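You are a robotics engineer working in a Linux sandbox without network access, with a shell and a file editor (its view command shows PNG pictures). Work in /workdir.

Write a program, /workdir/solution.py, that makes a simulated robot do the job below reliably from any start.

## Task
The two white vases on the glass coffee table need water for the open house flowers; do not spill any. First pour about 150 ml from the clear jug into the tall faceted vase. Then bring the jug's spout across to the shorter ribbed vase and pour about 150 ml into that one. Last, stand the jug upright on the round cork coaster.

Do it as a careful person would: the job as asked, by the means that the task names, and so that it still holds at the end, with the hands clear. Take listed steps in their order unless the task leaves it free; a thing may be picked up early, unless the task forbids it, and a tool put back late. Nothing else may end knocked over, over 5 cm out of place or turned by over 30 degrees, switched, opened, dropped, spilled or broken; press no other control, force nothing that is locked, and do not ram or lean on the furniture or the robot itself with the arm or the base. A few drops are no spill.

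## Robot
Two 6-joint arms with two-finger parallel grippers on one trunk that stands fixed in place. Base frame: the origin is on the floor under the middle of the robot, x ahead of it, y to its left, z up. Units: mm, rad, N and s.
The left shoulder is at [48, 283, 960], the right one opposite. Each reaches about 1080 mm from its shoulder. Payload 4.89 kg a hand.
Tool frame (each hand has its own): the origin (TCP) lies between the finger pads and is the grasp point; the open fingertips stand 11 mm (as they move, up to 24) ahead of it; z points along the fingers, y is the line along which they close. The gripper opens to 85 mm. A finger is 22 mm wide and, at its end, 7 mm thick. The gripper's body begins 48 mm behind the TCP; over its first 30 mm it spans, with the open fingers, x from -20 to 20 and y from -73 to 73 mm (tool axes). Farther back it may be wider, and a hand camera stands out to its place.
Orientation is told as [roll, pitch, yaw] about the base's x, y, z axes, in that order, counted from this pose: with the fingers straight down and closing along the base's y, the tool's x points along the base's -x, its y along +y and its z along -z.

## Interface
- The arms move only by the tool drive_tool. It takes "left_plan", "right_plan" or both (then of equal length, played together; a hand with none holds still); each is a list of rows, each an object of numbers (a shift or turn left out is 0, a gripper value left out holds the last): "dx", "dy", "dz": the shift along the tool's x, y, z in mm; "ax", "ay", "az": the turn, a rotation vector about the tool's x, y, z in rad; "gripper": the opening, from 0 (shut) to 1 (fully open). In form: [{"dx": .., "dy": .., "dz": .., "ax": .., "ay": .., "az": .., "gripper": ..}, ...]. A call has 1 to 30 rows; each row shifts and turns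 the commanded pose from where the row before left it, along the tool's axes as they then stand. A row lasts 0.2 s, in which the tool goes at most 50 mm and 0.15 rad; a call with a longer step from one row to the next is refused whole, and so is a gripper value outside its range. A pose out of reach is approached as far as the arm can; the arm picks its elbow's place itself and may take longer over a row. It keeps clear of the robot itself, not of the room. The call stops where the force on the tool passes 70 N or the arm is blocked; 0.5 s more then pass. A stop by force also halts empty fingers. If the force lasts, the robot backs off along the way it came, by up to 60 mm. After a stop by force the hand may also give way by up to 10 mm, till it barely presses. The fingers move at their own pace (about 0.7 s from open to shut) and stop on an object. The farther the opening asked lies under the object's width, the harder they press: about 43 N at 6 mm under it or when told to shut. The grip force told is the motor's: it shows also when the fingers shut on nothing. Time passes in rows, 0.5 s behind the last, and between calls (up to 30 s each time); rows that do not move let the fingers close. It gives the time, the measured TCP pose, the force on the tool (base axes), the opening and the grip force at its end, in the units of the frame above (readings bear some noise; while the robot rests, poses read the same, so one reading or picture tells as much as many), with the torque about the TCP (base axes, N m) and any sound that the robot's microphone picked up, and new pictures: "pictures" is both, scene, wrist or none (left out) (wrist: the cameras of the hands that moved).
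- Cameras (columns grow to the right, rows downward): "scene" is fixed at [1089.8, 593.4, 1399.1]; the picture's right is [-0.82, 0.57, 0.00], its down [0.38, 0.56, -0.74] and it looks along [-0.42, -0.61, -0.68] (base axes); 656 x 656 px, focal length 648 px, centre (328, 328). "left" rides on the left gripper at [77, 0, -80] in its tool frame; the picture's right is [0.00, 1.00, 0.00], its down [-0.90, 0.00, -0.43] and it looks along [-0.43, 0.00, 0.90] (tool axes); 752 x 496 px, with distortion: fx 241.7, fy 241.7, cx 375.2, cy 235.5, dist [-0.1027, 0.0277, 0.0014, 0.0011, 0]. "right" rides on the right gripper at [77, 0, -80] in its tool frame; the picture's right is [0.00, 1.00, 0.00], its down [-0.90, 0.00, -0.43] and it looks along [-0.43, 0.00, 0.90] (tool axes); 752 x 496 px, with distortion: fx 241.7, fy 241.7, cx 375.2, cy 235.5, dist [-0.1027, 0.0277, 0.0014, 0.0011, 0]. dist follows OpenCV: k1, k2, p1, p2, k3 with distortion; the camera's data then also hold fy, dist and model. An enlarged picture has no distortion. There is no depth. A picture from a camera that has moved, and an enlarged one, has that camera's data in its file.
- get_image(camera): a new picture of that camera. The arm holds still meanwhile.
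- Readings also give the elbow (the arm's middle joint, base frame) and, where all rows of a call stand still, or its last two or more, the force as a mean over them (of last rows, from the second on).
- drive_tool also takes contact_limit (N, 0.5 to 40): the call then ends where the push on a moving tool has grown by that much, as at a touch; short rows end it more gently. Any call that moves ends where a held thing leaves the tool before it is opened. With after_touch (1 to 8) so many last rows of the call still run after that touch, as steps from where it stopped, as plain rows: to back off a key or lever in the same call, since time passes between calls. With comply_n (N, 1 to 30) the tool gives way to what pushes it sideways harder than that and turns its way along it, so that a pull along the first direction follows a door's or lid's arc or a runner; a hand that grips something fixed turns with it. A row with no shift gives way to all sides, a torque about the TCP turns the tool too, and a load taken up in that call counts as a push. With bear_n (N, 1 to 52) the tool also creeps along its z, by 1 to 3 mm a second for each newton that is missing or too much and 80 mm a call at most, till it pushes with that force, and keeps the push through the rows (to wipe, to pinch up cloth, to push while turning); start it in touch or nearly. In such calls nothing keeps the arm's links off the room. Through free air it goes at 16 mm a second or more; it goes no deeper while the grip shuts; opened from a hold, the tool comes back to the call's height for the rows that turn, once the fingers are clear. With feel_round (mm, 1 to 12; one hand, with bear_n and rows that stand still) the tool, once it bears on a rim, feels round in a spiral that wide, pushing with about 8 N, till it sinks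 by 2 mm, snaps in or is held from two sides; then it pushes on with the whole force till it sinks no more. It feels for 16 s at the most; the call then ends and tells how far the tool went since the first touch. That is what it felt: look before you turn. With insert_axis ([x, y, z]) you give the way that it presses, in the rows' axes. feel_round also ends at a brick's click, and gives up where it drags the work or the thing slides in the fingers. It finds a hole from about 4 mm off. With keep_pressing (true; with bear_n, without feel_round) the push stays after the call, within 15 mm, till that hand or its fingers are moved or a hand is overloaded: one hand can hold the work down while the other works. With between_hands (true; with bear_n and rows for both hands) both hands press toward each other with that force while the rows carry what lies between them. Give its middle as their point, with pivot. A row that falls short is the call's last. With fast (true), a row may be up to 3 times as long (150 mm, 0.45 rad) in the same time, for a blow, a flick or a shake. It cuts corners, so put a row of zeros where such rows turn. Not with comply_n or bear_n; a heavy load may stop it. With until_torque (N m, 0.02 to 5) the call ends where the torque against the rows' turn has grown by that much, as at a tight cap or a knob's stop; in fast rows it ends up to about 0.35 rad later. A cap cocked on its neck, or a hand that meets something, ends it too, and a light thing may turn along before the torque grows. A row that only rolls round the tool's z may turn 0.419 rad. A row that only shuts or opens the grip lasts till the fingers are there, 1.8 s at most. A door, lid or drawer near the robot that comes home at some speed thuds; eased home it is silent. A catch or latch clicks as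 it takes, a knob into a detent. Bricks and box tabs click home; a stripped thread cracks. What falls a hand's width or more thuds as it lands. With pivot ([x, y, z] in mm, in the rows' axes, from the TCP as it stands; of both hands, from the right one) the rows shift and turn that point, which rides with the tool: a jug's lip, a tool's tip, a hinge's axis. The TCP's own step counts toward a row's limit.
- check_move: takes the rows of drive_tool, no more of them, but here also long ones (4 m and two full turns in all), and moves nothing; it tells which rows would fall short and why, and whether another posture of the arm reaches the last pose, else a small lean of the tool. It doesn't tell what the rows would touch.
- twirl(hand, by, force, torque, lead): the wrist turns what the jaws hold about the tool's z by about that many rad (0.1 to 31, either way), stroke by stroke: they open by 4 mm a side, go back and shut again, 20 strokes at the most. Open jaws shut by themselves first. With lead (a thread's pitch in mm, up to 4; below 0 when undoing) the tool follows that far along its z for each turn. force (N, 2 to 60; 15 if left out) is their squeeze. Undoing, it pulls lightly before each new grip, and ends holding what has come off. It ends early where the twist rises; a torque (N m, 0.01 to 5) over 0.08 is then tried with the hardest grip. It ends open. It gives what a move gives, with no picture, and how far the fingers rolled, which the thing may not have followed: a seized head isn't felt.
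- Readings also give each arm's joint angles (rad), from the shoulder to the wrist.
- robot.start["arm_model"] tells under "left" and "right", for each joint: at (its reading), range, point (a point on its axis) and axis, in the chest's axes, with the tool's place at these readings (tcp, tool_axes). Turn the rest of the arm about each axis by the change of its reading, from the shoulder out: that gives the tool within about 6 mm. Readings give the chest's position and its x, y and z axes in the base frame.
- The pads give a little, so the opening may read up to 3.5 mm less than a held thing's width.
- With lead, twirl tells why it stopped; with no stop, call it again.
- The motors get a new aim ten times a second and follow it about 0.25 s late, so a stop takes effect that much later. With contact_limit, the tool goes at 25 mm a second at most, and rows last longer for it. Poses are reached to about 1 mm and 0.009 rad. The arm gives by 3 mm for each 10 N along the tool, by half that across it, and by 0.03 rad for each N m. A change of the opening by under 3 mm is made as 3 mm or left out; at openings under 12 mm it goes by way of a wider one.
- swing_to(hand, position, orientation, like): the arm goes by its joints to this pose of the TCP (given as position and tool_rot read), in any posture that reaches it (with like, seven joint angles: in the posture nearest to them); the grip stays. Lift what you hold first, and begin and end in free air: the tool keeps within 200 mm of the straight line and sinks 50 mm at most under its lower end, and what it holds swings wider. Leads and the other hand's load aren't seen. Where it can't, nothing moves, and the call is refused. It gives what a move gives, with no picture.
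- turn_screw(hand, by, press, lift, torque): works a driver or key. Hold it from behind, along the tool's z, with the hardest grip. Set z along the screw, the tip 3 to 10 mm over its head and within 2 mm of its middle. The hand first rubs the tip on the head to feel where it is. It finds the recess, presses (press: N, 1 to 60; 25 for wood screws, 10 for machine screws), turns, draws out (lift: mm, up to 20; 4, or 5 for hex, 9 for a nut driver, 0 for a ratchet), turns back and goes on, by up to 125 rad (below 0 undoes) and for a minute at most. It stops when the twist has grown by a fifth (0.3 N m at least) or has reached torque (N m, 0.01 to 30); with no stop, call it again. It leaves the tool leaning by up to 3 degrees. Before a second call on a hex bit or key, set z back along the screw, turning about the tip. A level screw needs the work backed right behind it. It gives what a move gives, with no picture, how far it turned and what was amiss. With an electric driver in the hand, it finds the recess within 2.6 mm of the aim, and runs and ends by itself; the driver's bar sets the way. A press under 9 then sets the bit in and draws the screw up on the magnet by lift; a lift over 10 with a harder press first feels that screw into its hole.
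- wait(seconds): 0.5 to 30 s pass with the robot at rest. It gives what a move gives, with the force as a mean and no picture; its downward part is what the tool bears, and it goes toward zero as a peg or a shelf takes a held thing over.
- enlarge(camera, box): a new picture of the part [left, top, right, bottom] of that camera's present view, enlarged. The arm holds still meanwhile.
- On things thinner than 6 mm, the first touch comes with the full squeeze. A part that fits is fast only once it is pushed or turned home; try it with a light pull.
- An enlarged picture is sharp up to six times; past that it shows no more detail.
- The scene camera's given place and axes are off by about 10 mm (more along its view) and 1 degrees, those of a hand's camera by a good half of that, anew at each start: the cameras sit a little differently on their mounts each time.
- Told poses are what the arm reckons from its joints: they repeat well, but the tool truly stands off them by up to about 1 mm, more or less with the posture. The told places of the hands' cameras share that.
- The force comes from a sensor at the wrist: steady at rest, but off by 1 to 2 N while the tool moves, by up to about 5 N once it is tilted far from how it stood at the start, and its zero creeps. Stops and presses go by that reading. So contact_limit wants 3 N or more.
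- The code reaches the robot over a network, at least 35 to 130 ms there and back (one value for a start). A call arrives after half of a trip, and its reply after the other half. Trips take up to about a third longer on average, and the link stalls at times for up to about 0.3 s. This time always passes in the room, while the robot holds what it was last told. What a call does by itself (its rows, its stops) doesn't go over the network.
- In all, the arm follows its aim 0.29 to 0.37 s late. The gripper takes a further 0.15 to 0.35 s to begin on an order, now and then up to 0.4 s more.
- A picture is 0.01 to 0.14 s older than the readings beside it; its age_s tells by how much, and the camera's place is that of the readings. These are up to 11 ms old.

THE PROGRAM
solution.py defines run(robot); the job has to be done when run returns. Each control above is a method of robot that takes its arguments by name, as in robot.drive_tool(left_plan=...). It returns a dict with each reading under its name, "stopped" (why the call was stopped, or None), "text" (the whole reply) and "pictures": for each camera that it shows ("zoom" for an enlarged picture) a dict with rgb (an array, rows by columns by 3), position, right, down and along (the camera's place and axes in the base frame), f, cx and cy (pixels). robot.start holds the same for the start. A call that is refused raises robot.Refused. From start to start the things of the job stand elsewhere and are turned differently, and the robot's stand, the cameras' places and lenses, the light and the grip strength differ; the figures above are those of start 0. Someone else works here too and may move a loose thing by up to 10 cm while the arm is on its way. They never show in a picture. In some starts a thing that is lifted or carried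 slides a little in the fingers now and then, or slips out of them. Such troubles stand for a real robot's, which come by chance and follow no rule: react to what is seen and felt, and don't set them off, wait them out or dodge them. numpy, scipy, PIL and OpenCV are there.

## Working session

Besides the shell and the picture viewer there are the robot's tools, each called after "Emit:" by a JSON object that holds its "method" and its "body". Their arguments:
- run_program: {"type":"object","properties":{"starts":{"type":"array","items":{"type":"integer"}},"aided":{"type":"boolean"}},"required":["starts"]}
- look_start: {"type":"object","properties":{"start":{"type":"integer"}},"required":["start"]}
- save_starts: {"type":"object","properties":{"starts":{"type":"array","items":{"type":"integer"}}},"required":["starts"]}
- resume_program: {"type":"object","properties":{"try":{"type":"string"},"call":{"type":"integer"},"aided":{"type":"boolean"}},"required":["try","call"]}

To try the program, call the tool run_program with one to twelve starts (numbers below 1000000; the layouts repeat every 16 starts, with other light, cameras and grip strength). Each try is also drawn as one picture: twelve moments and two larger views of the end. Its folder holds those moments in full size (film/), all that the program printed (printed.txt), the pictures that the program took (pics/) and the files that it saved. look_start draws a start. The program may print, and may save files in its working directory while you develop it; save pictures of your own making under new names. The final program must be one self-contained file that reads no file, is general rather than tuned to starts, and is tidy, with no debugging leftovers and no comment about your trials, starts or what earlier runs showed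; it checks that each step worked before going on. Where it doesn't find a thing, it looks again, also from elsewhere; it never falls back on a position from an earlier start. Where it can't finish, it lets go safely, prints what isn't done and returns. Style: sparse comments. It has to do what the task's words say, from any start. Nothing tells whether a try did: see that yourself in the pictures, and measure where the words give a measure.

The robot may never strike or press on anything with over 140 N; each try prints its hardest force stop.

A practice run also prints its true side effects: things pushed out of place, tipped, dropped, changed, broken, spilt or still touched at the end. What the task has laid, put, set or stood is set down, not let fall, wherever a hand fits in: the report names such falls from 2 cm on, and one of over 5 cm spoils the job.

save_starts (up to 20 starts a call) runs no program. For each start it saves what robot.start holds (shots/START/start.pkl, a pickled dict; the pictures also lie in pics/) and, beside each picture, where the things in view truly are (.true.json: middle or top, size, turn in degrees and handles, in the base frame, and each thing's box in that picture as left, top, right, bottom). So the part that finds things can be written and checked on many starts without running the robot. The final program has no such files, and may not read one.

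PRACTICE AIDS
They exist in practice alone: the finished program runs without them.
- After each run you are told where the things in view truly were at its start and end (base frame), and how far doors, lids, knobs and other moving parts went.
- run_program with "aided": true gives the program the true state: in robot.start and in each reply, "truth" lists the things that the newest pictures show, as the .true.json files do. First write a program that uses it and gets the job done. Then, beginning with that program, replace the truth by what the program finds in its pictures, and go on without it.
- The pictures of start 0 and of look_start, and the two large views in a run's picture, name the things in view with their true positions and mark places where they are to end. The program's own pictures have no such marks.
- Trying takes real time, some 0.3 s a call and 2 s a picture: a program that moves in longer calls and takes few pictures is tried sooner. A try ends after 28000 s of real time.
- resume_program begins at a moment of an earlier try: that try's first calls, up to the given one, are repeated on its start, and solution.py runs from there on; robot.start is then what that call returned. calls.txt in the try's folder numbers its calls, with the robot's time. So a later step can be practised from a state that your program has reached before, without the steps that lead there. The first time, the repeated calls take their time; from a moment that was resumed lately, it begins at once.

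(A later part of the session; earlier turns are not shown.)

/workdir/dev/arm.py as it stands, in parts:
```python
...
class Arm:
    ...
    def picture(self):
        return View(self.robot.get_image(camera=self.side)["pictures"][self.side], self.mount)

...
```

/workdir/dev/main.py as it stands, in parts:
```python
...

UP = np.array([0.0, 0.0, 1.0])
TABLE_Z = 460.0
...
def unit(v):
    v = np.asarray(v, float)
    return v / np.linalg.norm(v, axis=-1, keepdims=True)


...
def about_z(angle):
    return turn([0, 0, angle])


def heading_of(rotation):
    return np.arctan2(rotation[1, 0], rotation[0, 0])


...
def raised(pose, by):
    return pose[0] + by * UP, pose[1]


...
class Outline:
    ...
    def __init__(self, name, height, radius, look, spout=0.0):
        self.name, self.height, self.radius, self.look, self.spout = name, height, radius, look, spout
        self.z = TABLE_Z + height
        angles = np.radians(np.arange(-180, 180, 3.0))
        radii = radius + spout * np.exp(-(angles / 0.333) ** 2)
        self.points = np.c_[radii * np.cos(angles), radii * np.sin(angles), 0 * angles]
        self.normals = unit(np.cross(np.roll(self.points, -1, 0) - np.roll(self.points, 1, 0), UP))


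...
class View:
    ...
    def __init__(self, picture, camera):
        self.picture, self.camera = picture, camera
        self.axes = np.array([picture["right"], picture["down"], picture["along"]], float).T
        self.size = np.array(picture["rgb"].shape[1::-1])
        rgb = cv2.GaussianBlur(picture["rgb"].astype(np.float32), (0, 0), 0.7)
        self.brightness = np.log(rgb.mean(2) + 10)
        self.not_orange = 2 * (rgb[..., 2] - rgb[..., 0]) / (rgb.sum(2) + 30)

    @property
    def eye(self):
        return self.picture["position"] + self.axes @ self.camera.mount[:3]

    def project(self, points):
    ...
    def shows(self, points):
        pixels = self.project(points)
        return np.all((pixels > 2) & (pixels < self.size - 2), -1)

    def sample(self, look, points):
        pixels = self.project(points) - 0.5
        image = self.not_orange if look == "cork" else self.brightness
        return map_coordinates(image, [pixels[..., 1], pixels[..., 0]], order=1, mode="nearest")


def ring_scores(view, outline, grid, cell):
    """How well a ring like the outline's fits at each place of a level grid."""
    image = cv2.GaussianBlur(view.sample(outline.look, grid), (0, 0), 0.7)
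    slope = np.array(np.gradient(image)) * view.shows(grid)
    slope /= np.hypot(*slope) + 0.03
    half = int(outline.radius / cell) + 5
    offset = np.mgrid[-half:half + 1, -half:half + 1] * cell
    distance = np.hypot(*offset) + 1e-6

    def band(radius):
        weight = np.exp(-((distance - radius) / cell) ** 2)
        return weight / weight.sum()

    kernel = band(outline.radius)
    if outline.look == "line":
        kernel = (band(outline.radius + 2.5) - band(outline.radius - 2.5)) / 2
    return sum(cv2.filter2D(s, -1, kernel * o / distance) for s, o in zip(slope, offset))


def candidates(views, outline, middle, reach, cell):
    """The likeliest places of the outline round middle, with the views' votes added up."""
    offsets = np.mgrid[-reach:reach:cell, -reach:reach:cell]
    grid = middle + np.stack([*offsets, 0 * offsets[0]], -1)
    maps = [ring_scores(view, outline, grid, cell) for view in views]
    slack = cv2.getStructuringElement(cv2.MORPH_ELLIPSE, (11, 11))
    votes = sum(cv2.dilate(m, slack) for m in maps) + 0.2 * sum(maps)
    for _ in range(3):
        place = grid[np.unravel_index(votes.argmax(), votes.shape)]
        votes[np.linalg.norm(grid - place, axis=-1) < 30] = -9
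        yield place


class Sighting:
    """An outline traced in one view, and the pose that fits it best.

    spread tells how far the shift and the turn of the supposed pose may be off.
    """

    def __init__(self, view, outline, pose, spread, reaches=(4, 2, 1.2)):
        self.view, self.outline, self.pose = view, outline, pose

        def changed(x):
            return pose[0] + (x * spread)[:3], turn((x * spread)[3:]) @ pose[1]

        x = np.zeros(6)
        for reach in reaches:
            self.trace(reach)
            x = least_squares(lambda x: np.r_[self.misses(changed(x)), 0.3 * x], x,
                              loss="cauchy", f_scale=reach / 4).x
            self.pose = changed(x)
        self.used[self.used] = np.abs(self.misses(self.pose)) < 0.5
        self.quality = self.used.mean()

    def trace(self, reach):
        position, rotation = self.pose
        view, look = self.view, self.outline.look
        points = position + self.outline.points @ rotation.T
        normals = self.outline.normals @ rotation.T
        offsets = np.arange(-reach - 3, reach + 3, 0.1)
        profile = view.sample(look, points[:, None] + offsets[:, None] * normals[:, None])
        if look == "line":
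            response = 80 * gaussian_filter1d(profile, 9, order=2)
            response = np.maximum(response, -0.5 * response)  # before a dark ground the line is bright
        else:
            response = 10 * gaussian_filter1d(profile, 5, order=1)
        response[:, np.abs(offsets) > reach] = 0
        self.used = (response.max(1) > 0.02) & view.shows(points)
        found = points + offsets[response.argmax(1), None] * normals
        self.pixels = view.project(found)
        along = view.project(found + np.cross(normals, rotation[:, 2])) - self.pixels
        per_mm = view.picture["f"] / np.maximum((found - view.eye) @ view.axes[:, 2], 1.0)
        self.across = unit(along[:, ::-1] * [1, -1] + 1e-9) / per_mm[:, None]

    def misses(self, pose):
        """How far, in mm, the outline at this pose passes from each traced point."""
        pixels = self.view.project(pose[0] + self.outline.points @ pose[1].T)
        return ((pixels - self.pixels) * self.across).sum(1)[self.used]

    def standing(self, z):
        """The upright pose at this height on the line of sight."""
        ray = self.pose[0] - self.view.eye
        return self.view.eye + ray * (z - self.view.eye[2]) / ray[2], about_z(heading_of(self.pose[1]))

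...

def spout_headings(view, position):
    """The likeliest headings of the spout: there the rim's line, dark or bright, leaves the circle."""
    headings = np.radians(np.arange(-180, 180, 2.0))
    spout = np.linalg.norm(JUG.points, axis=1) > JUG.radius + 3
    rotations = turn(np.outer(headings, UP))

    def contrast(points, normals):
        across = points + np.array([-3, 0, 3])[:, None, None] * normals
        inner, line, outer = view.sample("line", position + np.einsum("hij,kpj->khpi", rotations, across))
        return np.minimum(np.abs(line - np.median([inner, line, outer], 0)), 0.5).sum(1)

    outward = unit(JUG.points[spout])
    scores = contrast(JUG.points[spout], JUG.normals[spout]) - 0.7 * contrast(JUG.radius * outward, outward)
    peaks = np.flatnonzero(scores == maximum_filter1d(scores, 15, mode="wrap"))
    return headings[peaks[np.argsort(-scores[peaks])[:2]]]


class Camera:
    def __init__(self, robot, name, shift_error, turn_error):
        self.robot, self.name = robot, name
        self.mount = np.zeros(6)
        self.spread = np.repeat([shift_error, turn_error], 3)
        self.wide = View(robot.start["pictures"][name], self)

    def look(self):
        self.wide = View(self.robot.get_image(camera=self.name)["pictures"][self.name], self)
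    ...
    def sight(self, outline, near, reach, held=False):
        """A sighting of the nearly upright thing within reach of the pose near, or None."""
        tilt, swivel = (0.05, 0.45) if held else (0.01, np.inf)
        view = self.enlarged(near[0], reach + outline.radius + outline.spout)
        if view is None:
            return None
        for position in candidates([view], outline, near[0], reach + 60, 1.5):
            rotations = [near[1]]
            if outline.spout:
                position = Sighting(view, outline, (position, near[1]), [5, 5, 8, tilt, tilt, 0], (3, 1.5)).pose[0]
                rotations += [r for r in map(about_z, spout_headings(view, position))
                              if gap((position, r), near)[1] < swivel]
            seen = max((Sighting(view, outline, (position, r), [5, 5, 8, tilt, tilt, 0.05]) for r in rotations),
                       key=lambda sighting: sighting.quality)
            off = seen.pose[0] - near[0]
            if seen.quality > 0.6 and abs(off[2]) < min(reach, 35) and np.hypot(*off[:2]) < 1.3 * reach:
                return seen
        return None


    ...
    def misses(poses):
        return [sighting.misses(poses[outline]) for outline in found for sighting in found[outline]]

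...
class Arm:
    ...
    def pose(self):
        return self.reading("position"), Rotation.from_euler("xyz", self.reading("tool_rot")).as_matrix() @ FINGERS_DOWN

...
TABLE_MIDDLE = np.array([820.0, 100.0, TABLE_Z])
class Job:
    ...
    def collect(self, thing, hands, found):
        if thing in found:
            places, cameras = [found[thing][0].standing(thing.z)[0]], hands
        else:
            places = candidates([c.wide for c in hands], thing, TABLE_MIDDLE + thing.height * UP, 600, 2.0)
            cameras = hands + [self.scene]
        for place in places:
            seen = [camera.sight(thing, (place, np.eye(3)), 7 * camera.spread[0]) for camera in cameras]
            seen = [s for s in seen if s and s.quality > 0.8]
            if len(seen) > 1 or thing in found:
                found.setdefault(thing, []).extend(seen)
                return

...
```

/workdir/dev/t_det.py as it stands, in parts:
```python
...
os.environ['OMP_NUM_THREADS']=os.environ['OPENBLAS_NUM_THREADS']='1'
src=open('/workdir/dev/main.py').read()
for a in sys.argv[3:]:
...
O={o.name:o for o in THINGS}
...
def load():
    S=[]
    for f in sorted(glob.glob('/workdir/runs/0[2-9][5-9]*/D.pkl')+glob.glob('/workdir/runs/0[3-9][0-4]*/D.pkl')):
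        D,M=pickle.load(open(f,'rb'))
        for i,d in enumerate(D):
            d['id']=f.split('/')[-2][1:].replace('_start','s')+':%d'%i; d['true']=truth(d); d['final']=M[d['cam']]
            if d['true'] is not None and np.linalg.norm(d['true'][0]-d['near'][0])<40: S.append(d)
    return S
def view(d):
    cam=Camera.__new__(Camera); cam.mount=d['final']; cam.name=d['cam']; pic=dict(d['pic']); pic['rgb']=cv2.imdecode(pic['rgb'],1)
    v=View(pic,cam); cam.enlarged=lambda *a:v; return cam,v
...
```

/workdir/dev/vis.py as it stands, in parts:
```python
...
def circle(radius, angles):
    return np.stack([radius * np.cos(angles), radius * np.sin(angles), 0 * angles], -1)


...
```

```bash
cd /workdir; grep -h ^calib runs/025*/log.txt runs/024*/log.txt | cut -c1-230; cat > dev/t_show.py <<'E'
import sys; ids=sys.argv[1:]; sys.argv=sys.argv[:1]
__name__='x'; exec(open('/workdir/dev/t_det.py').read())
S={d['id']:d for d in load()}; ims=[]
for i in ids:
    d=S[i.rstrip('lrs')]; cam,v=view(d); o=O[d['o']]; p,R=d['true']; im=v.picture['rgb'].copy()
    px=v.project(p+o.points@R.T); c=px.mean(0); r=int(np.abs(px-c).max()*1.5)
    for q in (c+(px-c)*1.25)[::3]: cv2.circle(im,tuple(int(x) for x in q),max(1,r//120),(0,255,0),-1)
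    im=cv2.getRectSubPix(im,(2*r,2*r),tuple(c.astype(float))); im=cv2.resize(im,(256,256),interpolation=cv2.INTER_AREA)
    cv2.putText(im,i+' %d'%d['reach'],(2,14),0,.5,(255,255,0)); ims.append(im)
while len(ims)%6: ims.append(0*ims[0])
cv2.imwrite('/tmp/m.png',np.vstack([np.hstack(ims[k:k+6]) for k in range(0,len(ims),6)])[...,::-1])
E
python3 dev/t_show.py 25s115:31s 25s115:41r 25s115:42s 25s115:43r 25s115:45r 25s115:75s 25s116:67s 25s131:12l 25s131:43r 25s135:23s 25s135:28s 25s135:36s 25s147:47r 25s60:37r 25s61:39r 25s62:39r 25s62:40s 25s62:62s 25s62:70s 25s62:76s 25s63:35r 25s96:2s 25s96:34s 25s96:44s 25s99:52r 25s116:20 25s116:27 25s135:25 25s147:68 25s115:27
```

```text
calib 0.73 {'jug': 'lr', 'tall': 'lslr', 'ribb': 'lrsl', 'coas': 'lrslr'} [0.69 1.56 7.52 0.02 0.57 0.15] [ 0.42 -2.77 -1.43  0.11 -0.01  0.07] [ 3.63 -5.99  9.81 -0.21 -0.5   0.39]
calib 0.93 {'jug': 'lrlr', 'tall': 'lrslr', 'ribb': 'lrlr', 'coas': 'lrsl'} [-6.83  2.24 10.24  0.32  0.05 -0.38] [-0.61 -0.52  7.35 -0.18  0.26 -0.24] [ -1.05  -1.34 -12.3   -0.56  -0.16   0.36]
calib 0.7 {'jug': 'lrslr', 'tall': 'lrslr', 'ribb': 'lrslr', 'coas': 'lrslr'} [-0.36 -4.72  4.27 -0.23 -0.28  0.01] [ 3.53  2.18  3.37 -0.01  0.51 -0.57] [ 1.96 -2.27  6.85 -0.58  1.45 -0.18]
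calib 0.53 {'jug': 'lrs', 'tall': 'lsl', 'ribb': 'lrlr', 'coas': 'lrslr'} [ 0.28  1.7  -2.21 -0.16  0.02 -0.57] [ 0.42  0.7  -2.11 -0.31 -0.22 -0.04] [ 1.96 -2.49  4.27 -0.42  0.1   0.95]
calib 0.71 {'jug': 'lrlr', 'tall': 'lrlr', 'ribb': 'lrslr', 'coas': 'lrslr'} [-1.4   0.23  8.77  0.26 -0.18 -0.34] [ 2.1   3.17  4.11 -0.15 -0.18  0.19] [  5.58 -23.94  -3.25   0.19  -0.39   1.1 ]
calib 1.17 {'jug': 'lrsr', 'tall': 'lsl', 'ribb': 'lrslr', 'coas': 'lrslr'} [-3.43 -4.42  6.02 -0.1  -0.5  -0.46] [ -1.31   4.12 -10.94   0.22  -0.18   0.16] [1.52 5.32 5.07 0.73 0.33 0.18]
calib 0.49 {'jug': 'lrslr', 'tall': 'lrlr', 'ribb': 'lrlr', 'coas': 'lrslr'} [-2.76  0.55 -9.38 -0.39 -0.26 -0.76] [-2.27 -0.98  8.08 -0.05  0.9   0.36] [12.1  -8.17  1.72  0.35  1.71  0.73]
calib 0.83 {'jug': 'lrslr', 'tall': 'lrslr', 'ribb': 'lrslr', 'coas': 'lrslr'} [ 0.61  0.72 -4.18 -0.05  0.09  0.04] [ 1.59 -3.43 -7.28 -0.59  0.61 -0.38] [-3.91  2.74  3.96  0.62  0.16 -0.5 ]
calib 1.17 {'jug': 'lrslr', 'tall': 'lrslr', 'ribb': 'lrslr', 'coas': 'lrsr'} [-0.39 -0.82 -2.7  -0.08 -0.36  0.  ] [ 0.06  1.42 -7.03  0.26  0.03 -0.06] [-11.03  11.65   7.81   0.89  -0.41  -0.94]
calib 0.6 {'jug': 'lrlr', 'tall': 'lrlr', 'ribb': 'lrslr', 'coas': 'lrslr'} [-2.28 -6.2  -1.97 -0.4   0.38 -0.14] [-0.32 -0.25 11.95  0.47  0.48  0.14] [14.77 -1.66  1.82  0.26 -0.    0.82]
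calib 0.47 {'jug': 'lrlr', 'tall': 'lrslr', 'ribb': 'lrlr', 'coas': 'lrlr'} [-0.94 -1.65  6.35 -0.6   0.33 -0.11] [-4.41 -1.84 -2.58 -0.11  0.05  0.22] [-3.25 10.1   1.84 -1.29 -0.39  0.27]
calib 0.65 {'jug': 'lrs', 'tall': 'lrslr', 'ribb': 'lrslr', 'coas': 'lrlr'} [ 3.41  2.88  2.28  0.52  0.07 -0.38] [ 1.74 -1.43  2.41 -0.07  0.46  0.21] [ 5.13 10.38  4.36 -0.52  0.36 -0.4 ]
calib 0.58 {'jug': 'lrslr', 'tall': 'lrslr', 'ribb': 'lrlr', 'coas': 'lrslr'} [-7.29  0.91  8.9  -0.48 -0.1   0.28] [ 6.97  3.47  5.71  0.05 -0.34  0.04] [ 3.11  2.35 -1.09 -0.16  0.07  0.28]
calib 0.67 {'jug': 'lrslr', 'tall': 'lrslr', 'ribb': 'lrslr', 'coas': 'lrslr'} [ 0.2   3.54  1.27 -0.26 -0.49 -0.07] [ 1.21  1.29  7.74 -0.31 -0.88 -0.47] [  1.28  -1.5  -18.23  -0.58  -0.61  -0.86]
calib 0.63 {'jug': 'lrslr', 'tall': 'lslr', 'ribb': 'lrslr', 'coas': 'lrslr'} [-1.34 -6.22  8.68 -0.05  0.07 -0.17] [ 6.69  2.02  3.59 -0.24  0.36  0.53] [ 9.35 13.28 -2.37  0.37 -0.07  0.5 ]
calib 0.51 {'jug': 'lrslr', 'tall': 'lrslr', 'ribb': 'lrslr', 'coas': 'lrslr'} [ 6.79  2.84 -2.66  0.25 -0.05 -0.05] [5.29 0.26 1.09 0.63 0.12 0.14] [ 6.07  6.4   1.71 -0.35 -0.39 -0.22]
calib 0.6 {'jug': 'lrslr', 'tall': 'lrslr', 'ribb': 'lrslr', 'coas': 'lrslr'} [ -0.85   1.23 -10.9    0.76  -0.18   0.33] [ 2.66 -8.49 -4.04  0.3  -0.06 -0.47] [-2.37 10.61 -0.87  0.12  0.31 -0.74]
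calib 0.65 {'jug': 'lrslr', 'tall': 'lrslr', 'ribb': 'lrslr', 'coas': 'lrslr'} [ 0.75  2.15  7.32  0.15 -0.29  0.45] [ 2.13  5.61  0.81  0.05 -0.77 -0.36] [ 4.37  0.25 -6.34 -0.45 -0.21  0.09]
calib 0.45 {'jug': 'lrslr', 'tall': 'lrslr', 'ribb': 'lrslr', 'coas': 'lrr'} [ 5.55  4.9   8.84  0.01 -0.12  0.2 ] [ 0.15  5.41 10.66 -0.29 -0.28 -0.09] [ -1.53   3.72 -15.61   0.33  -0.19  -0.27]
calib 0.7 {'jug': 'lrslr', 'tall': 'lrslr', 'ribb': 'lrslr', 'coas': 'lrlr'} [-5.4  -1.68  5.3  -0.36  0.11  0.03] [ 2.19 -9.07 -2.83  0.03 -0.12 -0.22] [-2.77  3.93  5.33  0.91  0.63  0.05]
calib 0.6 {'jug': 'lrslr', 'tall': 'lrslr', 'ribb': 'lrlr', 'coas': 'lrslr'} [-2.36  2.64  3.38 -0.1  -0.32  0.14] [ 1.38 -3.12  9.63 -0.31 -0.19 -0.12] [ 1.84 -5.97 14.53  0.25 -0.48  0.32]
calib 0.63 {'jug': 'lrslr', 'tall': 'lrslr', 'ribb': 'lrslr', 'coas': 'lrlr'} [ 3.91  1.12  3.88  0.86 -0.26  0.1 ] [-1.79 -3.42  2.23 -0.14 -0.15 -0.21] [ 6.64  3.58  1.87  0.24  0.04 -0.33]
calib 0.86 {'jug': 'lrslr', 'tall': 'lrslr', 'ribb': 'lrslr', 'coas': 'lrslr'} [ 6.81  1.07  4.55  0.13 -0.71 -0.72] [ 0.91 -0.75 -3.58 -0.04 -0.14  0.  ] [-4.31 10.06 12.1  -0.25 -0.11  0.71]
calib 0.96 {'jug': 'lr', 'tall': 'lsl', 'ribb': 'lrsl', 'coas': 'lrlr'} [ 0.6   1.44  7.11 -0.    0.57  0.17] [ 0.53 -2.62 -1.04  0.15 -0.03  0.1 ] [ 4.78 -3.93 14.06 -0.24 -0.66 -0.02]
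```

View /tmp/m.png

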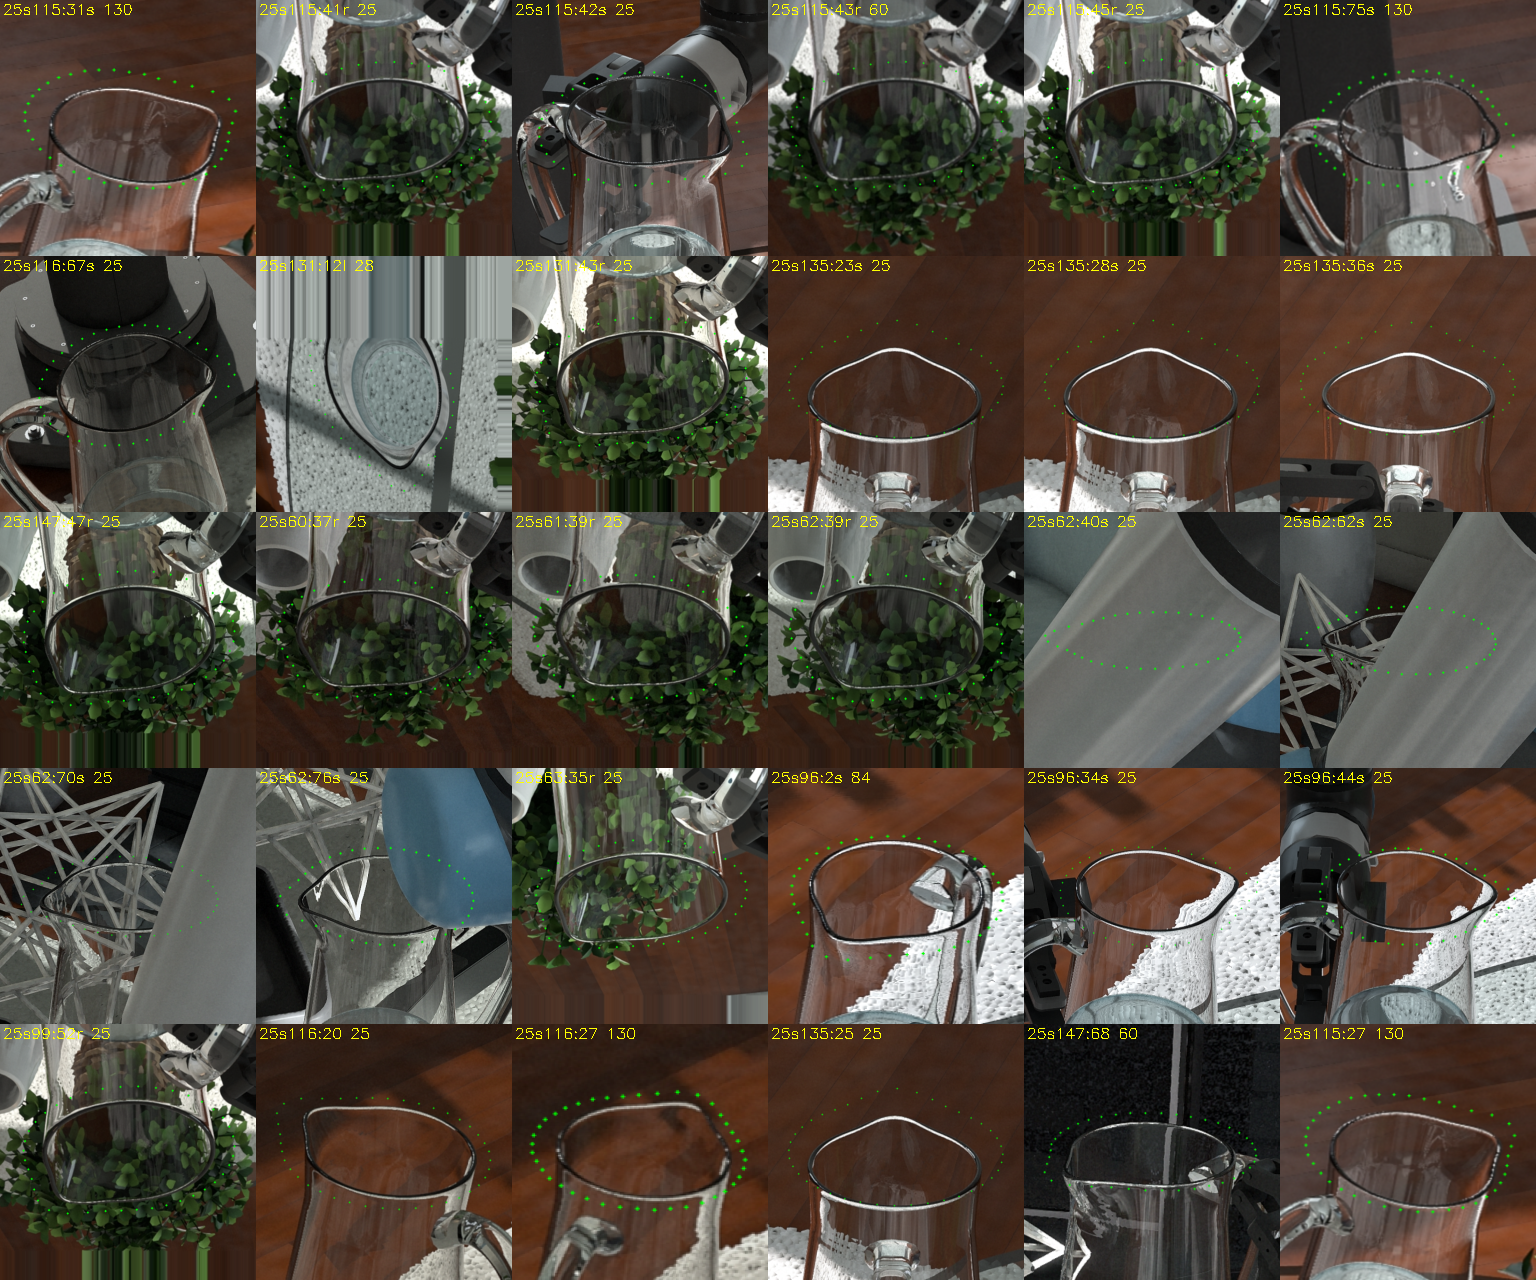

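```bash
cd /workdir; python3 - <<'E'
s=open('dev/main.py').read()
def rep(a,b):
    global s
    assert s.count(a)==1,(a,s.count(a)); s=s.replace(a,b)
rep('''        self.brightness = np.log(rgb.mean(2) + 10)
        self.not_orange = 2 * (rgb[..., 2] - rgb[..., 0]) / (rgb.sum(2) + 30)
''','''        self.images = {"hole": np.log(rgb.mean(2) + 10),
                       "line": np.log(rgb[..., 2] + 10),  # leaves and wood hardly show in blue
                       "cork": 2 * (rgb[..., 2] - rgb[..., 0]) / (rgb.sum(2) + 30)}
''')
rep('''        image = self.not_orange if look == "cork" else self.brightness
        return map_coordinates(image, [''','''        return map_coordinates(self.images[look], [''')
a=s.index("    slope = np.array(np.gradient(image))"); b=s.index("def candidates")
s=s[:a]+'''    rows, columns = np.gradient(image)
    slope = (rows + 1j * columns) * view.shows(grid)
    slope /= np.abs(slope) + 0.03
    half = int(outline.radius / cell) + 5
    offset = np.tensordot([cell, 1j * cell], np.mgrid[-half:half + 1, -half:half + 1], 1)
    outward, width = np.exp(1j * np.angle(offset)), cell
    if outline.look == "line":  # glass is darker or brighter than its ground: only the slope's direction counts
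        slope, outward, width = slope ** 2, outward ** 2, 2.5
    band = np.exp(-((np.abs(offset) - outline.radius) / width) ** 2)
    kernel = outward * band / band.sum()
    return cv2.filter2D(slope.real.copy(), -1, kernel.real.copy()) + cv2.filter2D(slope.imag.copy(), -1, kernel.imag.copy())


'''+s[b:]
open('dev/main.py','w').write(s)
E
python3 dev/t_det.py a jug; python3 dev/t_det.py b jug 'np.log(rgb[..., 2] + 10)=>np.log(rgb.mean(2) + 10)' | grep -v "^  "; python3 dev/t_det.py c jug 'np.log(rgb[..., 2] + 10)=>np.log(rgb[..., 2] + 30)' | grep -v "^  "
```

```text
a ('left', False) n 36 none 3 bad 0 q [0.81 0.91 0.93] pos [1.82 3.43 4.83] head [0.38 0.71 0.98]
a ('right', False) n 113 none 0 bad 0 q [0.72 0.85 0.91] pos [1.51 3.71 5.6 ] head [0.39 1.   2.24]
a ('right', True) n 79 none 2 bad 3 q [0.68 0.78 0.89] pos [2.32 5.49 6.94] head [0.62 2.47 5.14]
       25s62:45 jug 60 [ 0.68  2.33 -6.7 ]
       25s63:65 jug 25 [ 0.74  2.92 21.11]
       25s63:68 jug 25 [0.76 3.1  9.02]
a ('scene', False) n 109 none 9 bad 11 q [0.72 0.82 0.88] pos [3.06 7.3  8.47] head [0.88 1.68 5.12]
       25s115:26 jug 25 [  0.72   7.77 165.45]
       25s115:30 jug 25 [  0.72   7.8  163.96]
       25s115:74 jug 25 [  0.71   4.47 -20.45]
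       25s116:26 jug 25 [   0.72    5.13 -179.6 ]
       25s116:31 jug 25 [  0.61   3.26 -88.28]
       25s135:2 jug 84.0 [ 0.75 14.22 21.25]
       25s135:21 jug 25 [ 0.8  15.05  0.46]
       25s135:23 jug 25 [ 0.83 16.7  -6.77]
       25s135:28 jug 25 [ 0.81 16.98  2.85]
       25s135:29 jug 130 [  0.65  15.56 101.06]
       25s63:74 jug 25 [  0.72   5.6  -11.43]
a ('scene', True) n 81 none 10 bad 2 q [0.7  0.81 0.86] pos [ 4.26  8.85 11.74] head [0.75 2.1  5.28]
       25s135:36 jug 25 [ 0.77 15.27 -0.21]
       25s135:46 jug 25 [ 0.83  2.8  12.17]
none: 25s115:12l 25s115:34s 25s131:12l 25s135:25s 25s135:32s 25s135:33s 25s147:38r 25s62:40s 25s62:42s 25s62:44s 25s62:46s 25s62:48s 25s62:50s 25s62:51s 25s62:62s 25s62:76s 25s62:77s 25s96:21s 25s96:30s 25s96:34s 25s96:36s 25s96:44s 25s99:12l 25s99:37r | 20 s
b ('left', False) n 36 none 3 bad 0 q [0.83 0.91 0.93] pos [1.82 3.44 4.8 ] head [0.37 0.69 1.03]
b ('right', False) n 113 none 0 bad 0 q [0.83 0.88 0.91] pos [1.39 3.63 4.87] head [0.46 1.23 4.16]
b ('right', True) n 79 none 0 bad 1 q [0.71 0.77 0.88] pos [2.38 5.32 8.06] head [0.58 2.95 5.18]
b ('scene', False) n 109 none 5 bad 8 q [0.74 0.82 0.88] pos [3.17 7.27 8.68] head [0.9  1.54 3.04]
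b ('scene', True) n 81 none 10 bad 0 q [0.73 0.83 0.88] pos [ 3.99  8.83 11.61] head [0.99 2.91 5.16]
none: 25s115:12l 25s131:12l 25s135:25s 25s135:32s 25s135:36s 25s62:40s 25s62:42s 25s62:44s 25s62:46s 25s62:48s 25s62:50s 25s62:51s 25s62:62s 25s62:76s 25s62:77s 25s96:34s 25s96:44s 25s99:12l | 21 s
c ('left', False) n 36 none 2 bad 0 q [0.79 0.91 0.93] pos [1.82 3.4  4.83] head [0.37 0.68 1.09]
c ('right', False) n 113 none 1 bad 0 q [0.73 0.86 0.92] pos [1.48 3.71 5.57] head [0.37 1.   2.18]
c ('right', True) n 79 none 2 bad 2 q [0.67 0.78 0.88] pos [2.33 5.45 6.9 ] head [0.58 2.43 5.22]
c ('scene', False) n 109 none 6 bad 8 q [0.71 0.8  0.88] pos [3.13 7.43 8.31] head [0.94 2.56 5.2 ]
c ('scene', True) n 81 none 11 bad 3 q [0.71 0.79 0.85] pos [ 4.26  8.78 10.99] head [0.73 2.36 4.99]
none: 25s115:12l 25s115:32r 25s135:29s 25s135:32s 25s135:33s 25s147:57s 25s61:31r 25s62:40s 25s62:42s 25s62:44s 25s62:46s 25s62:48s 25s62:50s 25s62:51s 25s62:62s 25s62:77s 25s96:21s 25s96:34s 25s96:36s 25s96:44s 25s99:12l 25s99:37r | 21 s
```

```bash
cd /workdir; python3 - <<'E'
s=open('dev/main.py').read()
def rep(a,b):
    global s
    assert s.count(a)==1,(a,s.count(a)); s=s.replace(a,b)
rep('''        self.images = {"hole": np.log(rgb.mean(2) + 10),
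                       "line": np.log(rgb[..., 2] + 10),  # leaves and wood hardly show in blue
                       "cork": 2 * (rgb[..., 2] - rgb[..., 0]) / (rgb.sum(2) + 30)}
''','''        self.brightness = np.log(rgb.mean(2) + 10)
        self.not_orange = 2 * (rgb[..., 2] - rgb[..., 0]) / (rgb.sum(2) + 30)
''')
rep('''        return map_coordinates(self.images[look], [''','''        image = self.not_orange if look == "cork" else self.brightness
        return map_coordinates(image, [''')
a=s.index("    def trace(self, reach):"); b=s.index("    def misses(self, pose):")
s=s[:a]+'''    def trace(self, reach):
        position, rotation = self.pose
        view, look = self.view, self.outline.look
        points = position + self.outline.points @ rotation.T
        along = np.cross(self.outline.normals @ rotation.T, rotation[:, 2])
        across = unit(np.cross(view.eye - points, along))
        offsets = np.arange(-reach - 4, reach + 4, 0.1)
        profile = view.sample(look, points[:, None] + offsets[:, None] * across[:, None])
        response = 10 * gaussian_filter1d(profile, SIG, order=1)
        if look == "line":  # an edge on either side, of any sign
            response = np.sqrt(np.abs(np.roll(response, HALF, 1) * np.roll(response, -HALF, 1)))
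            response = gaussian_filter1d(response, SM)
        response[:, np.abs(offsets) > reach] = 0
        self.used = (response.max(1) > 0.02) & view.shows(points)
        found = points + offsets[response.argmax(1), None] * across
        self.pixels = view.project(found)
        normal = unit((view.project(found + along) - self.pixels)[:, ::-1] * [1, -1] + 1e-9)
        self.across = normal / (np.abs((normal * (view.project(found + across) - self.pixels)).sum(1, keepdims=True)) + 1e-3)

'''+s[b:]
s=s.replace("UP = np.array","SIG, HALF, SM = 5, 12, 3\nUP = np.array",1)
open('dev/main.py','w').write(s)
E
for p in "5, 12, 3" "4, 10, 3" "4, 14, 3" "4, 12, 7"; do echo $p; python3 dev/t_det.py a jug "5, 12, 3=>$p" | grep -v "^  "; done;  python3 dev/t_det.py o other | cut -c1-200
```

```text
5, 12, 3
a ('left', False) n 36 none 1 bad 0 q [0.71 0.89 0.96] pos [1.87 3.38 5.08] head [0.29 0.49 0.65]
a ('right', False) n 113 none 12 bad 1 q [0.7  0.86 0.94] pos [1.3  3.76 4.82] head [0.35 1.53 2.86]
a ('right', True) n 79 none 5 bad 2 q [0.62 0.77 0.88] pos [2.41 5.17 7.46] head [0.64 2.26 5.13]
a ('scene', False) n 109 none 7 bad 8 q [0.71 0.78 0.85] pos [2.99 6.38 9.15] head [0.55 1.19 3.61]
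a ('scene', True) n 81 none 15 bad 2 q [0.66 0.76 0.8 ] pos [ 4.66  8.04 10.49] head [0.44 2.62 5.51]
none: 25s115:12l 25s115:13r 25s115:20r 25s115:23r 25s115:25r 25s115:26s 25s115:29r 25s115:30s 25s115:32r 25s115:33r 25s115:34s 25s115:44s 25s115:46s 25s115:48s 25s115:49s 25s115:74s 25s116:26s 25s131:13r 25s131:22r 25s131:34r 25s135:46s 25s147:57s 25s60:40r 25s62:40s 25s62:42s 25s62:43r 25s62:44s 25s62:46s 25s62:48s 25s62:50s 25s62:51s 25s62:52r 25s62:62s 25s62:70s 25s62:76s 25s62:77s 25s63:49r 25s63:65r 25s99:24r 25s99:35r | 22 s
4, 10, 3
a ('left', False) n 36 none 3 bad 0 q [0.85 0.9  0.93] pos [1.88 3.47 5.06] head [0.26 0.63 0.78]
a ('right', False) n 113 none 7 bad 0 q [0.72 0.84 0.94] pos [1.33 3.63 4.72] head [0.32 1.25 2.3 ]
a ('right', True) n 79 none 5 bad 0 q [0.62 0.75 0.88] pos [2.24 5.22 6.39] head [0.59 2.03 5.92]
a ('scene', False) n 109 none 2 bad 10 q [0.68 0.78 0.85] pos [3.05 6.5  8.98] head [0.55 1.33 4.12]
a ('scene', True) n 81 none 12 bad 4 q [0.68 0.75 0.83] pos [ 4.73  7.91 10.88] head [0.46 1.97 4.71]
none: 25s115:12l 25s115:13r 25s115:23r 25s115:25r 25s115:29r 25s115:32r 25s115:33r 25s115:42s 25s115:46s 25s131:12l 25s131:43r 25s135:46s 25s60:40r 25s61:39r 25s62:40s 25s62:42s 25s62:44s 25s62:46s 25s62:48s 25s62:50s 25s62:51s 25s62:62s 25s62:70s 25s62:76s 25s62:77s 25s63:49r 25s63:65r 25s99:12l 25s99:28r | 19 s
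4, 14, 3
a ('left', False) n 36 none 1 bad 0 q [0.7  0.88 0.95] pos [1.81 3.38 4.95] head [0.33 0.59 0.86]
a ('right', False) n 113 none 4 bad 0 q [0.69 0.83 0.9 ] pos [1.35 3.68 4.83] head [0.44 0.96 2.84]
a ('right', True) n 79 none 6 bad 1 q [0.62 0.75 0.87] pos [2.45 4.98 8.1 ] head [0.65 1.69 5.71]
a ('scene', False) n 109 none 3 bad 9 q [0.71 0.77 0.86] pos [3.01 6.52 8.66] head [0.48 0.99 2.76]
a ('scene', True) n 81 none 10 bad 8 q [0.64 0.73 0.81] pos [ 5.03  7.95 10.8 ] head [0.6  2.96 5.92]
none: 25s115:2s 25s115:12l 25s115:22s 25s115:23r 25s115:25r 25s115:29r 25s115:32r 25s115:47r 25s115:49s 25s60:37r 25s62:40s 25s62:42s 25s62:44s 25s62:46s 25s62:48s 25s62:50s 25s62:51s 25s62:62s 25s62:70s 25s62:76s 25s63:35r 25s63:49r 25s63:65r 25s63:68r | 20 s
4, 12, 7
a ('left', False) n 36 none 3 bad 0 q [0.86 0.9  0.97] pos [1.84 3.48 4.97] head [0.27 0.5  0.74]
a ('right', False) n 113 none 4 bad 0 q [0.68 0.84 0.93] pos [1.39 3.72 4.81] head [0.37 1.14 1.87]
a ('right', True) n 79 none 14 bad 1 q [0.63 0.83 0.89] pos [2.27 5.02 6.39] head [0.57 1.01 5.04]
a ('scene', False) n 109 none 2 bad 8 q [0.68 0.79 0.88] pos [3.04 6.6  9.02] head [0.49 0.99 1.32]
a ('scene', True) n 81 none 9 bad 6 q [0.66 0.74 0.81] pos [ 4.84  7.84 10.6 ] head [0.5  2.64 4.47]
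none: 25s115:12l 25s115:25r 25s115:29r 25s115:32r 25s115:43r 25s115:45r 25s115:47r 25s131:12l 25s131:13r 25s60:37r 25s60:40r 25s61:39r 25s62:39r 25s62:40s 25s62:41r 25s62:42s 25s62:44s 25s62:45r 25s62:46s 25s62:48s 25s62:50s 25s62:51s 25s62:52r 25s62:62s 25s62:70s 25s62:76s 25s62:77s 25s63:35r 25s63:49r 25s63:68r 25s99:12l 25s99:52r | 21 s
o ('left', False) n 72 none 0 bad 0 q [0.9  0.98 1.  ] pos [1.63 3.41 5.01] head [0. 0. 0.]
o ('right', False) n 228 none 66 bad 0 q [0.66 0.79 0.92] pos [1.79 2.94 5.25] head [0. 0. 0.]
o ('scene', False) n 198 none 40 bad 3 q [0.69 0.79 0.92] pos [2.12 4.93 5.71] head [0. 0. 0.]
       25s60:67 coas 25 [ 0.61 14.64  0.  ]
       25s99:43 ribb 25 [ 0.66 15.31  0.  ]
       25s99:47 ribb 25 [ 0.64 17.8   0.  ]
none: 25s115:39r 25s115:53r 25s115:63r 25s115:69r 25s115:70s 25s115:71r 25s115:72s 25s115:77r 25s115:78s 25s115:79r 25s115:80s 25s116:40r 25s116:42r 25s116:48r 25s116:52r 25s116:60r 25s116:65s 25s116:
```

```bash
cd /workdir; cat > dev/t_unwrap.py <<'E'
import sys; ids=sys.argv[1:]; sys.argv=sys.argv[:1]
__name__='x'; exec(open('/workdir/dev/t_det.py').read())
S={d['id']:d for d in load()}; ims=[]
for i in ids:
    d=S[i.rstrip('lrs')]; cam,v=view(d); o=O[d['o']]; p,R=d['true']
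    best=max((Sighting(v,o,(p+[dx,dy,0],R),[5,5,8,.01,.01,.02]) for dx in(-8,0,8) for dy in(-8,0,8)),key=lambda s:s.quality)
    p2,R2=best.pose; pts=p2+o.points@R2.T; al=np.cross(o.normals@R2.T,R2[:,2]); ac=unit(np.cross(v.eye-pts,al))
    off=np.arange(-7,7,.1); prof=v.sample('line',pts[:,None]+off[:,None]*ac[:,None])
    im=np.clip((prof.T-3)/2.6*255,0,255).astype(np.uint8); im=cv2.cvtColor(cv2.resize(im,(600,140),interpolation=cv2.INTER_NEAREST),cv2.COLOR_GRAY2BGR)
    best.trace(1.2); u=best.used.copy(); m=np.zeros(120); m[u]=best.misses(best.pose)
    for k in range(120):
        if u[k]: cv2.circle(im,(5*k+2,int(70-10*m[k])),1,(0,255,0) if abs(m[k])<.5 else (0,0,255),-1)
    cv2.putText(im,i+' q%.2f dz%.0f'%(best.quality,p2[2]-p[2]),(2,14),0,.5,(0,255,255)); ims.append(im)
while len(ims)%2: ims.append(0*ims[0])
cv2.imwrite('/tmp/m.png',np.vstack([np.hstack(ims[k:k+2]) for k in range(0,len(ims),2)]))
E
python3 dev/t_unwrap.py 25s115:25r 25s115:26s 25s115:46s 25s131:13r 25s135:46s 25s135:23s 25s60:40r 25s63:49r 25s96:34s 25s116:26s 25s99:24r 25s147:57s 25s115:12l 25s119:25
```

```text
(no output)
```

View /tmp/m.png

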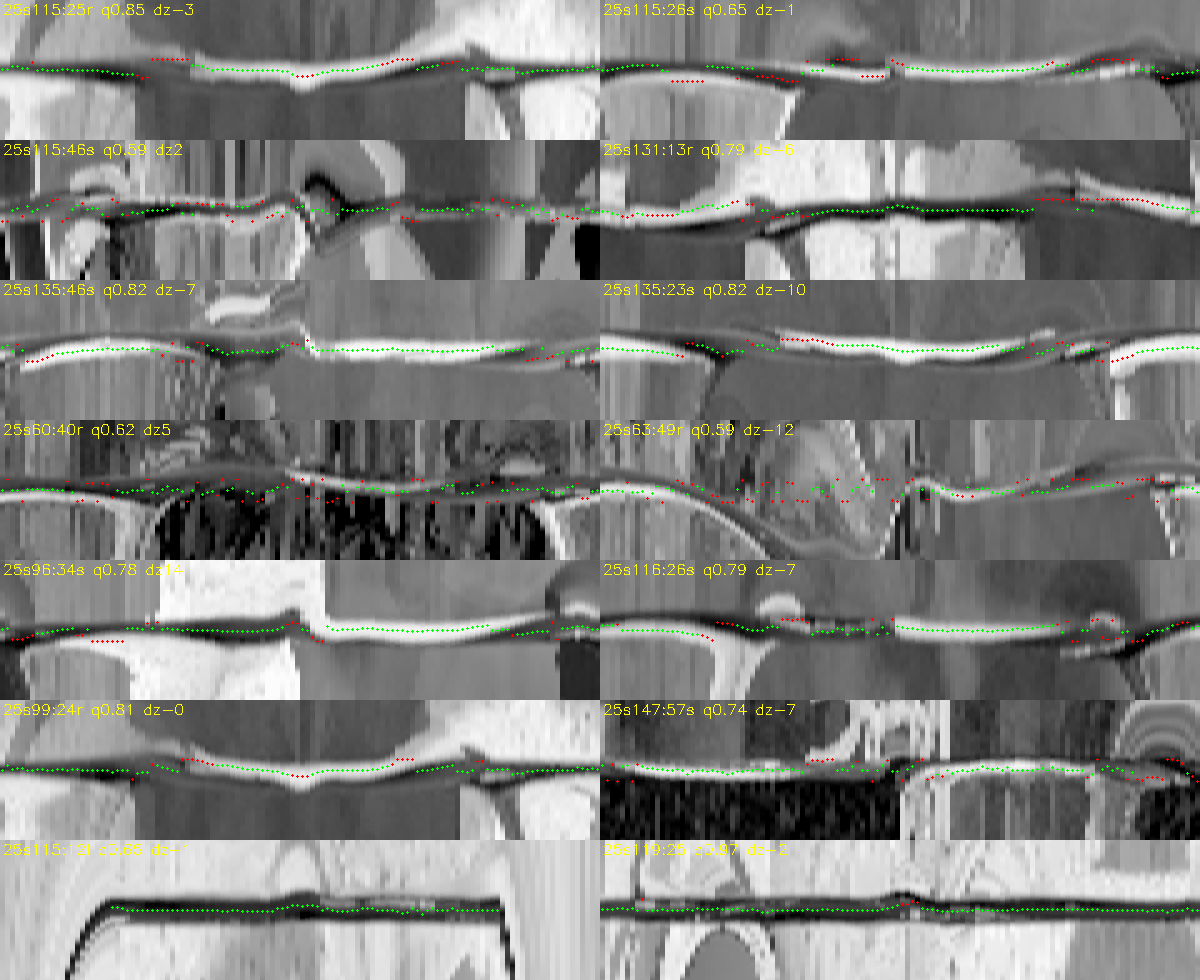

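```bash
cd /workdir; python3 - <<'E'
s=open('dev/main.py').read()
def rep(a,b):
    global s
    assert s.count(a)==1,(a,s.count(a)); s=s.replace(a,b)
rep('''        radii = radius + spout * np.exp(-(angles / 0.333) ** 2)
        self.points = np.c_[radii * np.cos(angles), radii * np.sin(angles), 0 * angles]
        self.normals = unit(np.cross(np.roll(self.points, -1, 0) - np.roll(self.points, 1, 0), UP))
''','''        self.points = self.radius_at(angles)[:, None] * np.c_[np.cos(angles), np.sin(angles), 0 * angles]
        self.tangents = unit(np.roll(self.points, -1, 0) - np.roll(self.points, 1, 0))

    def radius_at(self, angle):
        return self.radius + self.spout * np.exp(-(angle / 0.333) ** 2)
''')
a=s.index("def ring_scores"); b=s.index("class Sighting")
s=s[:a]+'''def fit_maps(view, outline, grid, cell, headings):
    """How well the outline fits the picture's edges, for each heading and each place of a level grid."""
    def slope_of(image, faint):
        slope = np.array(np.gradient(image))
        x, y = slope / (np.hypot(*slope) + faint)
        # Glass may be darker or brighter than its ground, so there the slope's sign is dropped.
        return np.array([x * x - y * y, 2 * x * y] if outline.look == "line" else [x, y])

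    seen = slope_of(cv2.GaussianBlur(view.sample(outline.look, grid), (0, 0), BL), FAINT) * view.shows(grid)
    half = int((outline.radius + outline.spout) / cell) + 5
    offset = np.tensordot([cell, 1j * cell], np.mgrid[-half:half + 1, -half:half + 1], 1)
    maps = []
    for heading in headings:
        outside = np.abs(offset) - outline.radius_at(np.angle(offset * np.exp(-1j * heading)))
        band = np.exp(-(outside / (WID if outline.look == "line" else cell)) ** 2)
        kernels = slope_of(outside, 1e-6) * band / band.sum()
        maps.append(sum(cv2.filter2D(s, -1, k) for s, k in zip(seen, kernels)))
    return np.array(maps)


def candidates(views, outline, near, reach, cell, swivel=np.pi):
    """The likeliest upright poses of the outline round the pose near, with the views' votes added up."""
    offsets = np.mgrid[-reach:reach:cell, -reach:reach:cell]
    grid = near[0] + np.stack([*offsets, 0 * offsets[0]], -1)
    headings = heading_of(near[1]) + (np.arange(-swivel, swivel, 0.15) if outline.spout else np.zeros(1))
    maps = np.array([fit_maps(view, outline, grid, cell, headings) for view in views])
    slack = cv2.getStructuringElement(cv2.MORPH_ELLIPSE, (11, 11))
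    votes = sum(cv2.dilate(m, slack) + 0.2 * m for m in maps.max(1))
    for _ in range(3):
        row, column = np.unravel_index(votes.argmax(), votes.shape)
        votes[np.linalg.norm(grid - grid[row, column], axis=-1) < 30] = -9
        yield grid[row, column], about_z(headings[maps[:, :, row, column].sum(0).argmax()])


'''+s[b:]
rep("along = np.cross(self.outline.normals @ rotation.T, rotation[:, 2])","along = self.outline.tangents @ rotation.T")
rep("across = unit(np.cross(view.eye - points, along))","across = unit(np.cross(along, view.eye - points))")
a=s.index("def spout_headings"); b=s.index("class Camera")
s=s[:a]+s[b:]
a=s.index("        for position in candidates([view]"); b=s.index("            off = seen.pose[0] - near[0]")
s=s[:a]+'''        for pose in candidates([view], outline, near, reach + 70, 1.5, swivel):
            seen = Sighting(view, outline, pose, [5, 5, 8, tilt, tilt, 0.05])
'''+s[b:]
rep("(0.01, np.inf)","(0.01, np.pi)")
rep("np.abs(self.misses(self.pose)) < 0.5","np.abs(self.misses(self.pose)) < TOL")
rep("SIG, HALF, SM = 5, 12, 3","SIG, HALF, SM = 4, 12, 5\nBL=0.7; FAINT=0.03; WID=2.5; TOL=0.5")
rep('''            places, cameras = [found[thing][0].standing(thing.z)[0]], hands''','''            places, cameras = [found[thing][0].standing(thing.z)], hands''')
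rep("thing, TABLE_MIDDLE + thing.height * UP, 600, 2.0)","thing, raised((TABLE_MIDDLE, np.eye(3)), thing.height), 600, 2.0)")
rep("camera.sight(thing, (place, np.eye(3)), 7","camera.sight(thing, place, 7")
open('dev/main.py','w').write(s)
E
python3 dev/t_det.py a jug;  python3 dev/t_det.py b jug "reaches=(4, 2, 1.2)=>reaches=(3, 2, 1.8)" "TOL=0.5=>TOL=0.75"
```

```text
a ('left', False) n 36 none 0 bad 0 q [0.69 0.9  0.95] pos [1.83 3.33 5.01] head [0.28 0.49 0.68]
a ('right', False) n 113 none 4 bad 0 q [0.68 0.84 0.93] pos [1.42 3.64 4.81] head [0.36 1.3  1.97]
a ('right', True) n 79 none 9 bad 0 q [0.63 0.79 0.9 ] pos [2.23 4.79 6.38] head [0.57 1.37 4.61]
a ('scene', False) n 109 none 2 bad 8 q [0.68 0.78 0.87] pos [3.04 6.55 9.06] head [0.44 0.99 2.29]
       25s135:2 jug 84.0 [ 0.68 18.23  1.07]
       25s135:21 jug 25 [ 0.72 18.13  0.95]
       25s135:23 jug 25 [ 0.85 18.37  0.27]
       25s135:25 jug 25 [ 0.86 18.37  0.49]
       25s135:28 jug 25 [ 0.87 18.35  0.45]
       25s135:29 jug 130 [ 0.79 18.43  0.76]
       25s135:32 jug 25 [ 0.86 18.45  0.56]
       25s135:33 jug 130 [ 0.77 18.54  1.05]
a ('scene', True) n 81 none 14 bad 3 q [0.65 0.74 0.8 ] pos [ 4.81  7.98 10.59] head [0.57 2.94 4.71]
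       25s115:46 jug 25 [ 0.63  9.13 -7.47]
       25s131:36 jug 25 [0.86 3.56 7.77]
       25s135:36 jug 25 [ 0.78 15.46 10.4 ]
none: 25s115:13r 25s115:32r 25s115:33r 25s115:41r 25s115:42s 25s115:44s 25s115:45r 25s115:47r 25s115:48s 25s115:49s 25s131:13r 25s60:37r 25s61:62s 25s62:40s 25s62:42s 25s62:44s 25s62:46s 25s62:48s 25s62:50s 25s62:51s 25s62:62s 25s62:70s 25s62:76s 25s62:77s 25s63:35r 25s63:49r 25s63:65r 25s63:68r 25s99:52r | 26 s
b ('left', False) n 36 none 0 bad 0 q [0.68 0.92 0.97] pos [1.84 3.34 5.02] head [0.26 0.53 0.66]
b ('right', False) n 113 none 1 bad 0 q [0.73 0.84 0.95] pos [1.39 3.62 4.83] head [0.37 1.31 2.01]
b ('right', True) n 79 none 2 bad 2 q [0.66 0.78 0.91] pos [2.27 4.98 7.13] head [0.6  1.97 5.43]
       25s60:37 jug 25 [0.64 1.15 6.07]
       25s63:49 jug 25 [0.67 0.3  9.66]
b ('scene', False) n 109 none 2 bad 8 q [0.77 0.84 0.92] pos [3.03 6.59 9.01] head [0.46 0.98 1.95]
       25s135:2 jug 84.0 [ 0.81 18.32  0.86]
       25s135:21 jug 25 [ 0.82 18.24 -0.21]
       25s135:23 jug 25 [ 0.93 18.43  0.26]
       25s135:25 jug 25 [ 0.93 18.4   0.55]
       25s135:28 jug 25 [ 0.94 18.41  0.48]
       25s135:29 jug 130 [ 0.85 18.5   0.81]
       25s135:32 jug 25 [ 0.93 18.46  0.64]
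       25s135:33 jug 130 [ 0.82 18.64  1.09]
b ('scene', True) n 81 none 9 bad 7 q [0.69 0.79 0.86] pos [ 4.8   7.91 10.59] head [0.79 3.23 4.99]
       25s115:42 jug 25 [ 0.7   9.26 -8.59]
       25s115:44 jug 60 [ 0.66  9.58 -8.52]
       25s115:46 jug 25 [ 0.7   9.01 -7.59]
       25s115:48 jug 60 [ 0.65  9.45 -8.22]
       25s115:49 jug 60 [ 0.65  9.53 -9.03]
       25s131:36 jug 25 [0.86 3.61 7.34]
       25s135:36 jug 25 [ 0.82 15.54 12.95]
none: 25s115:32r 25s115:47r 25s60:40r 25s62:40s 25s62:42s 25s62:44s 25s62:46s 25s62:48s 25s62:50s 25s62:51s 25s62:62s 25s62:70s 25s62:76s 25s62:77s | 26 s
```

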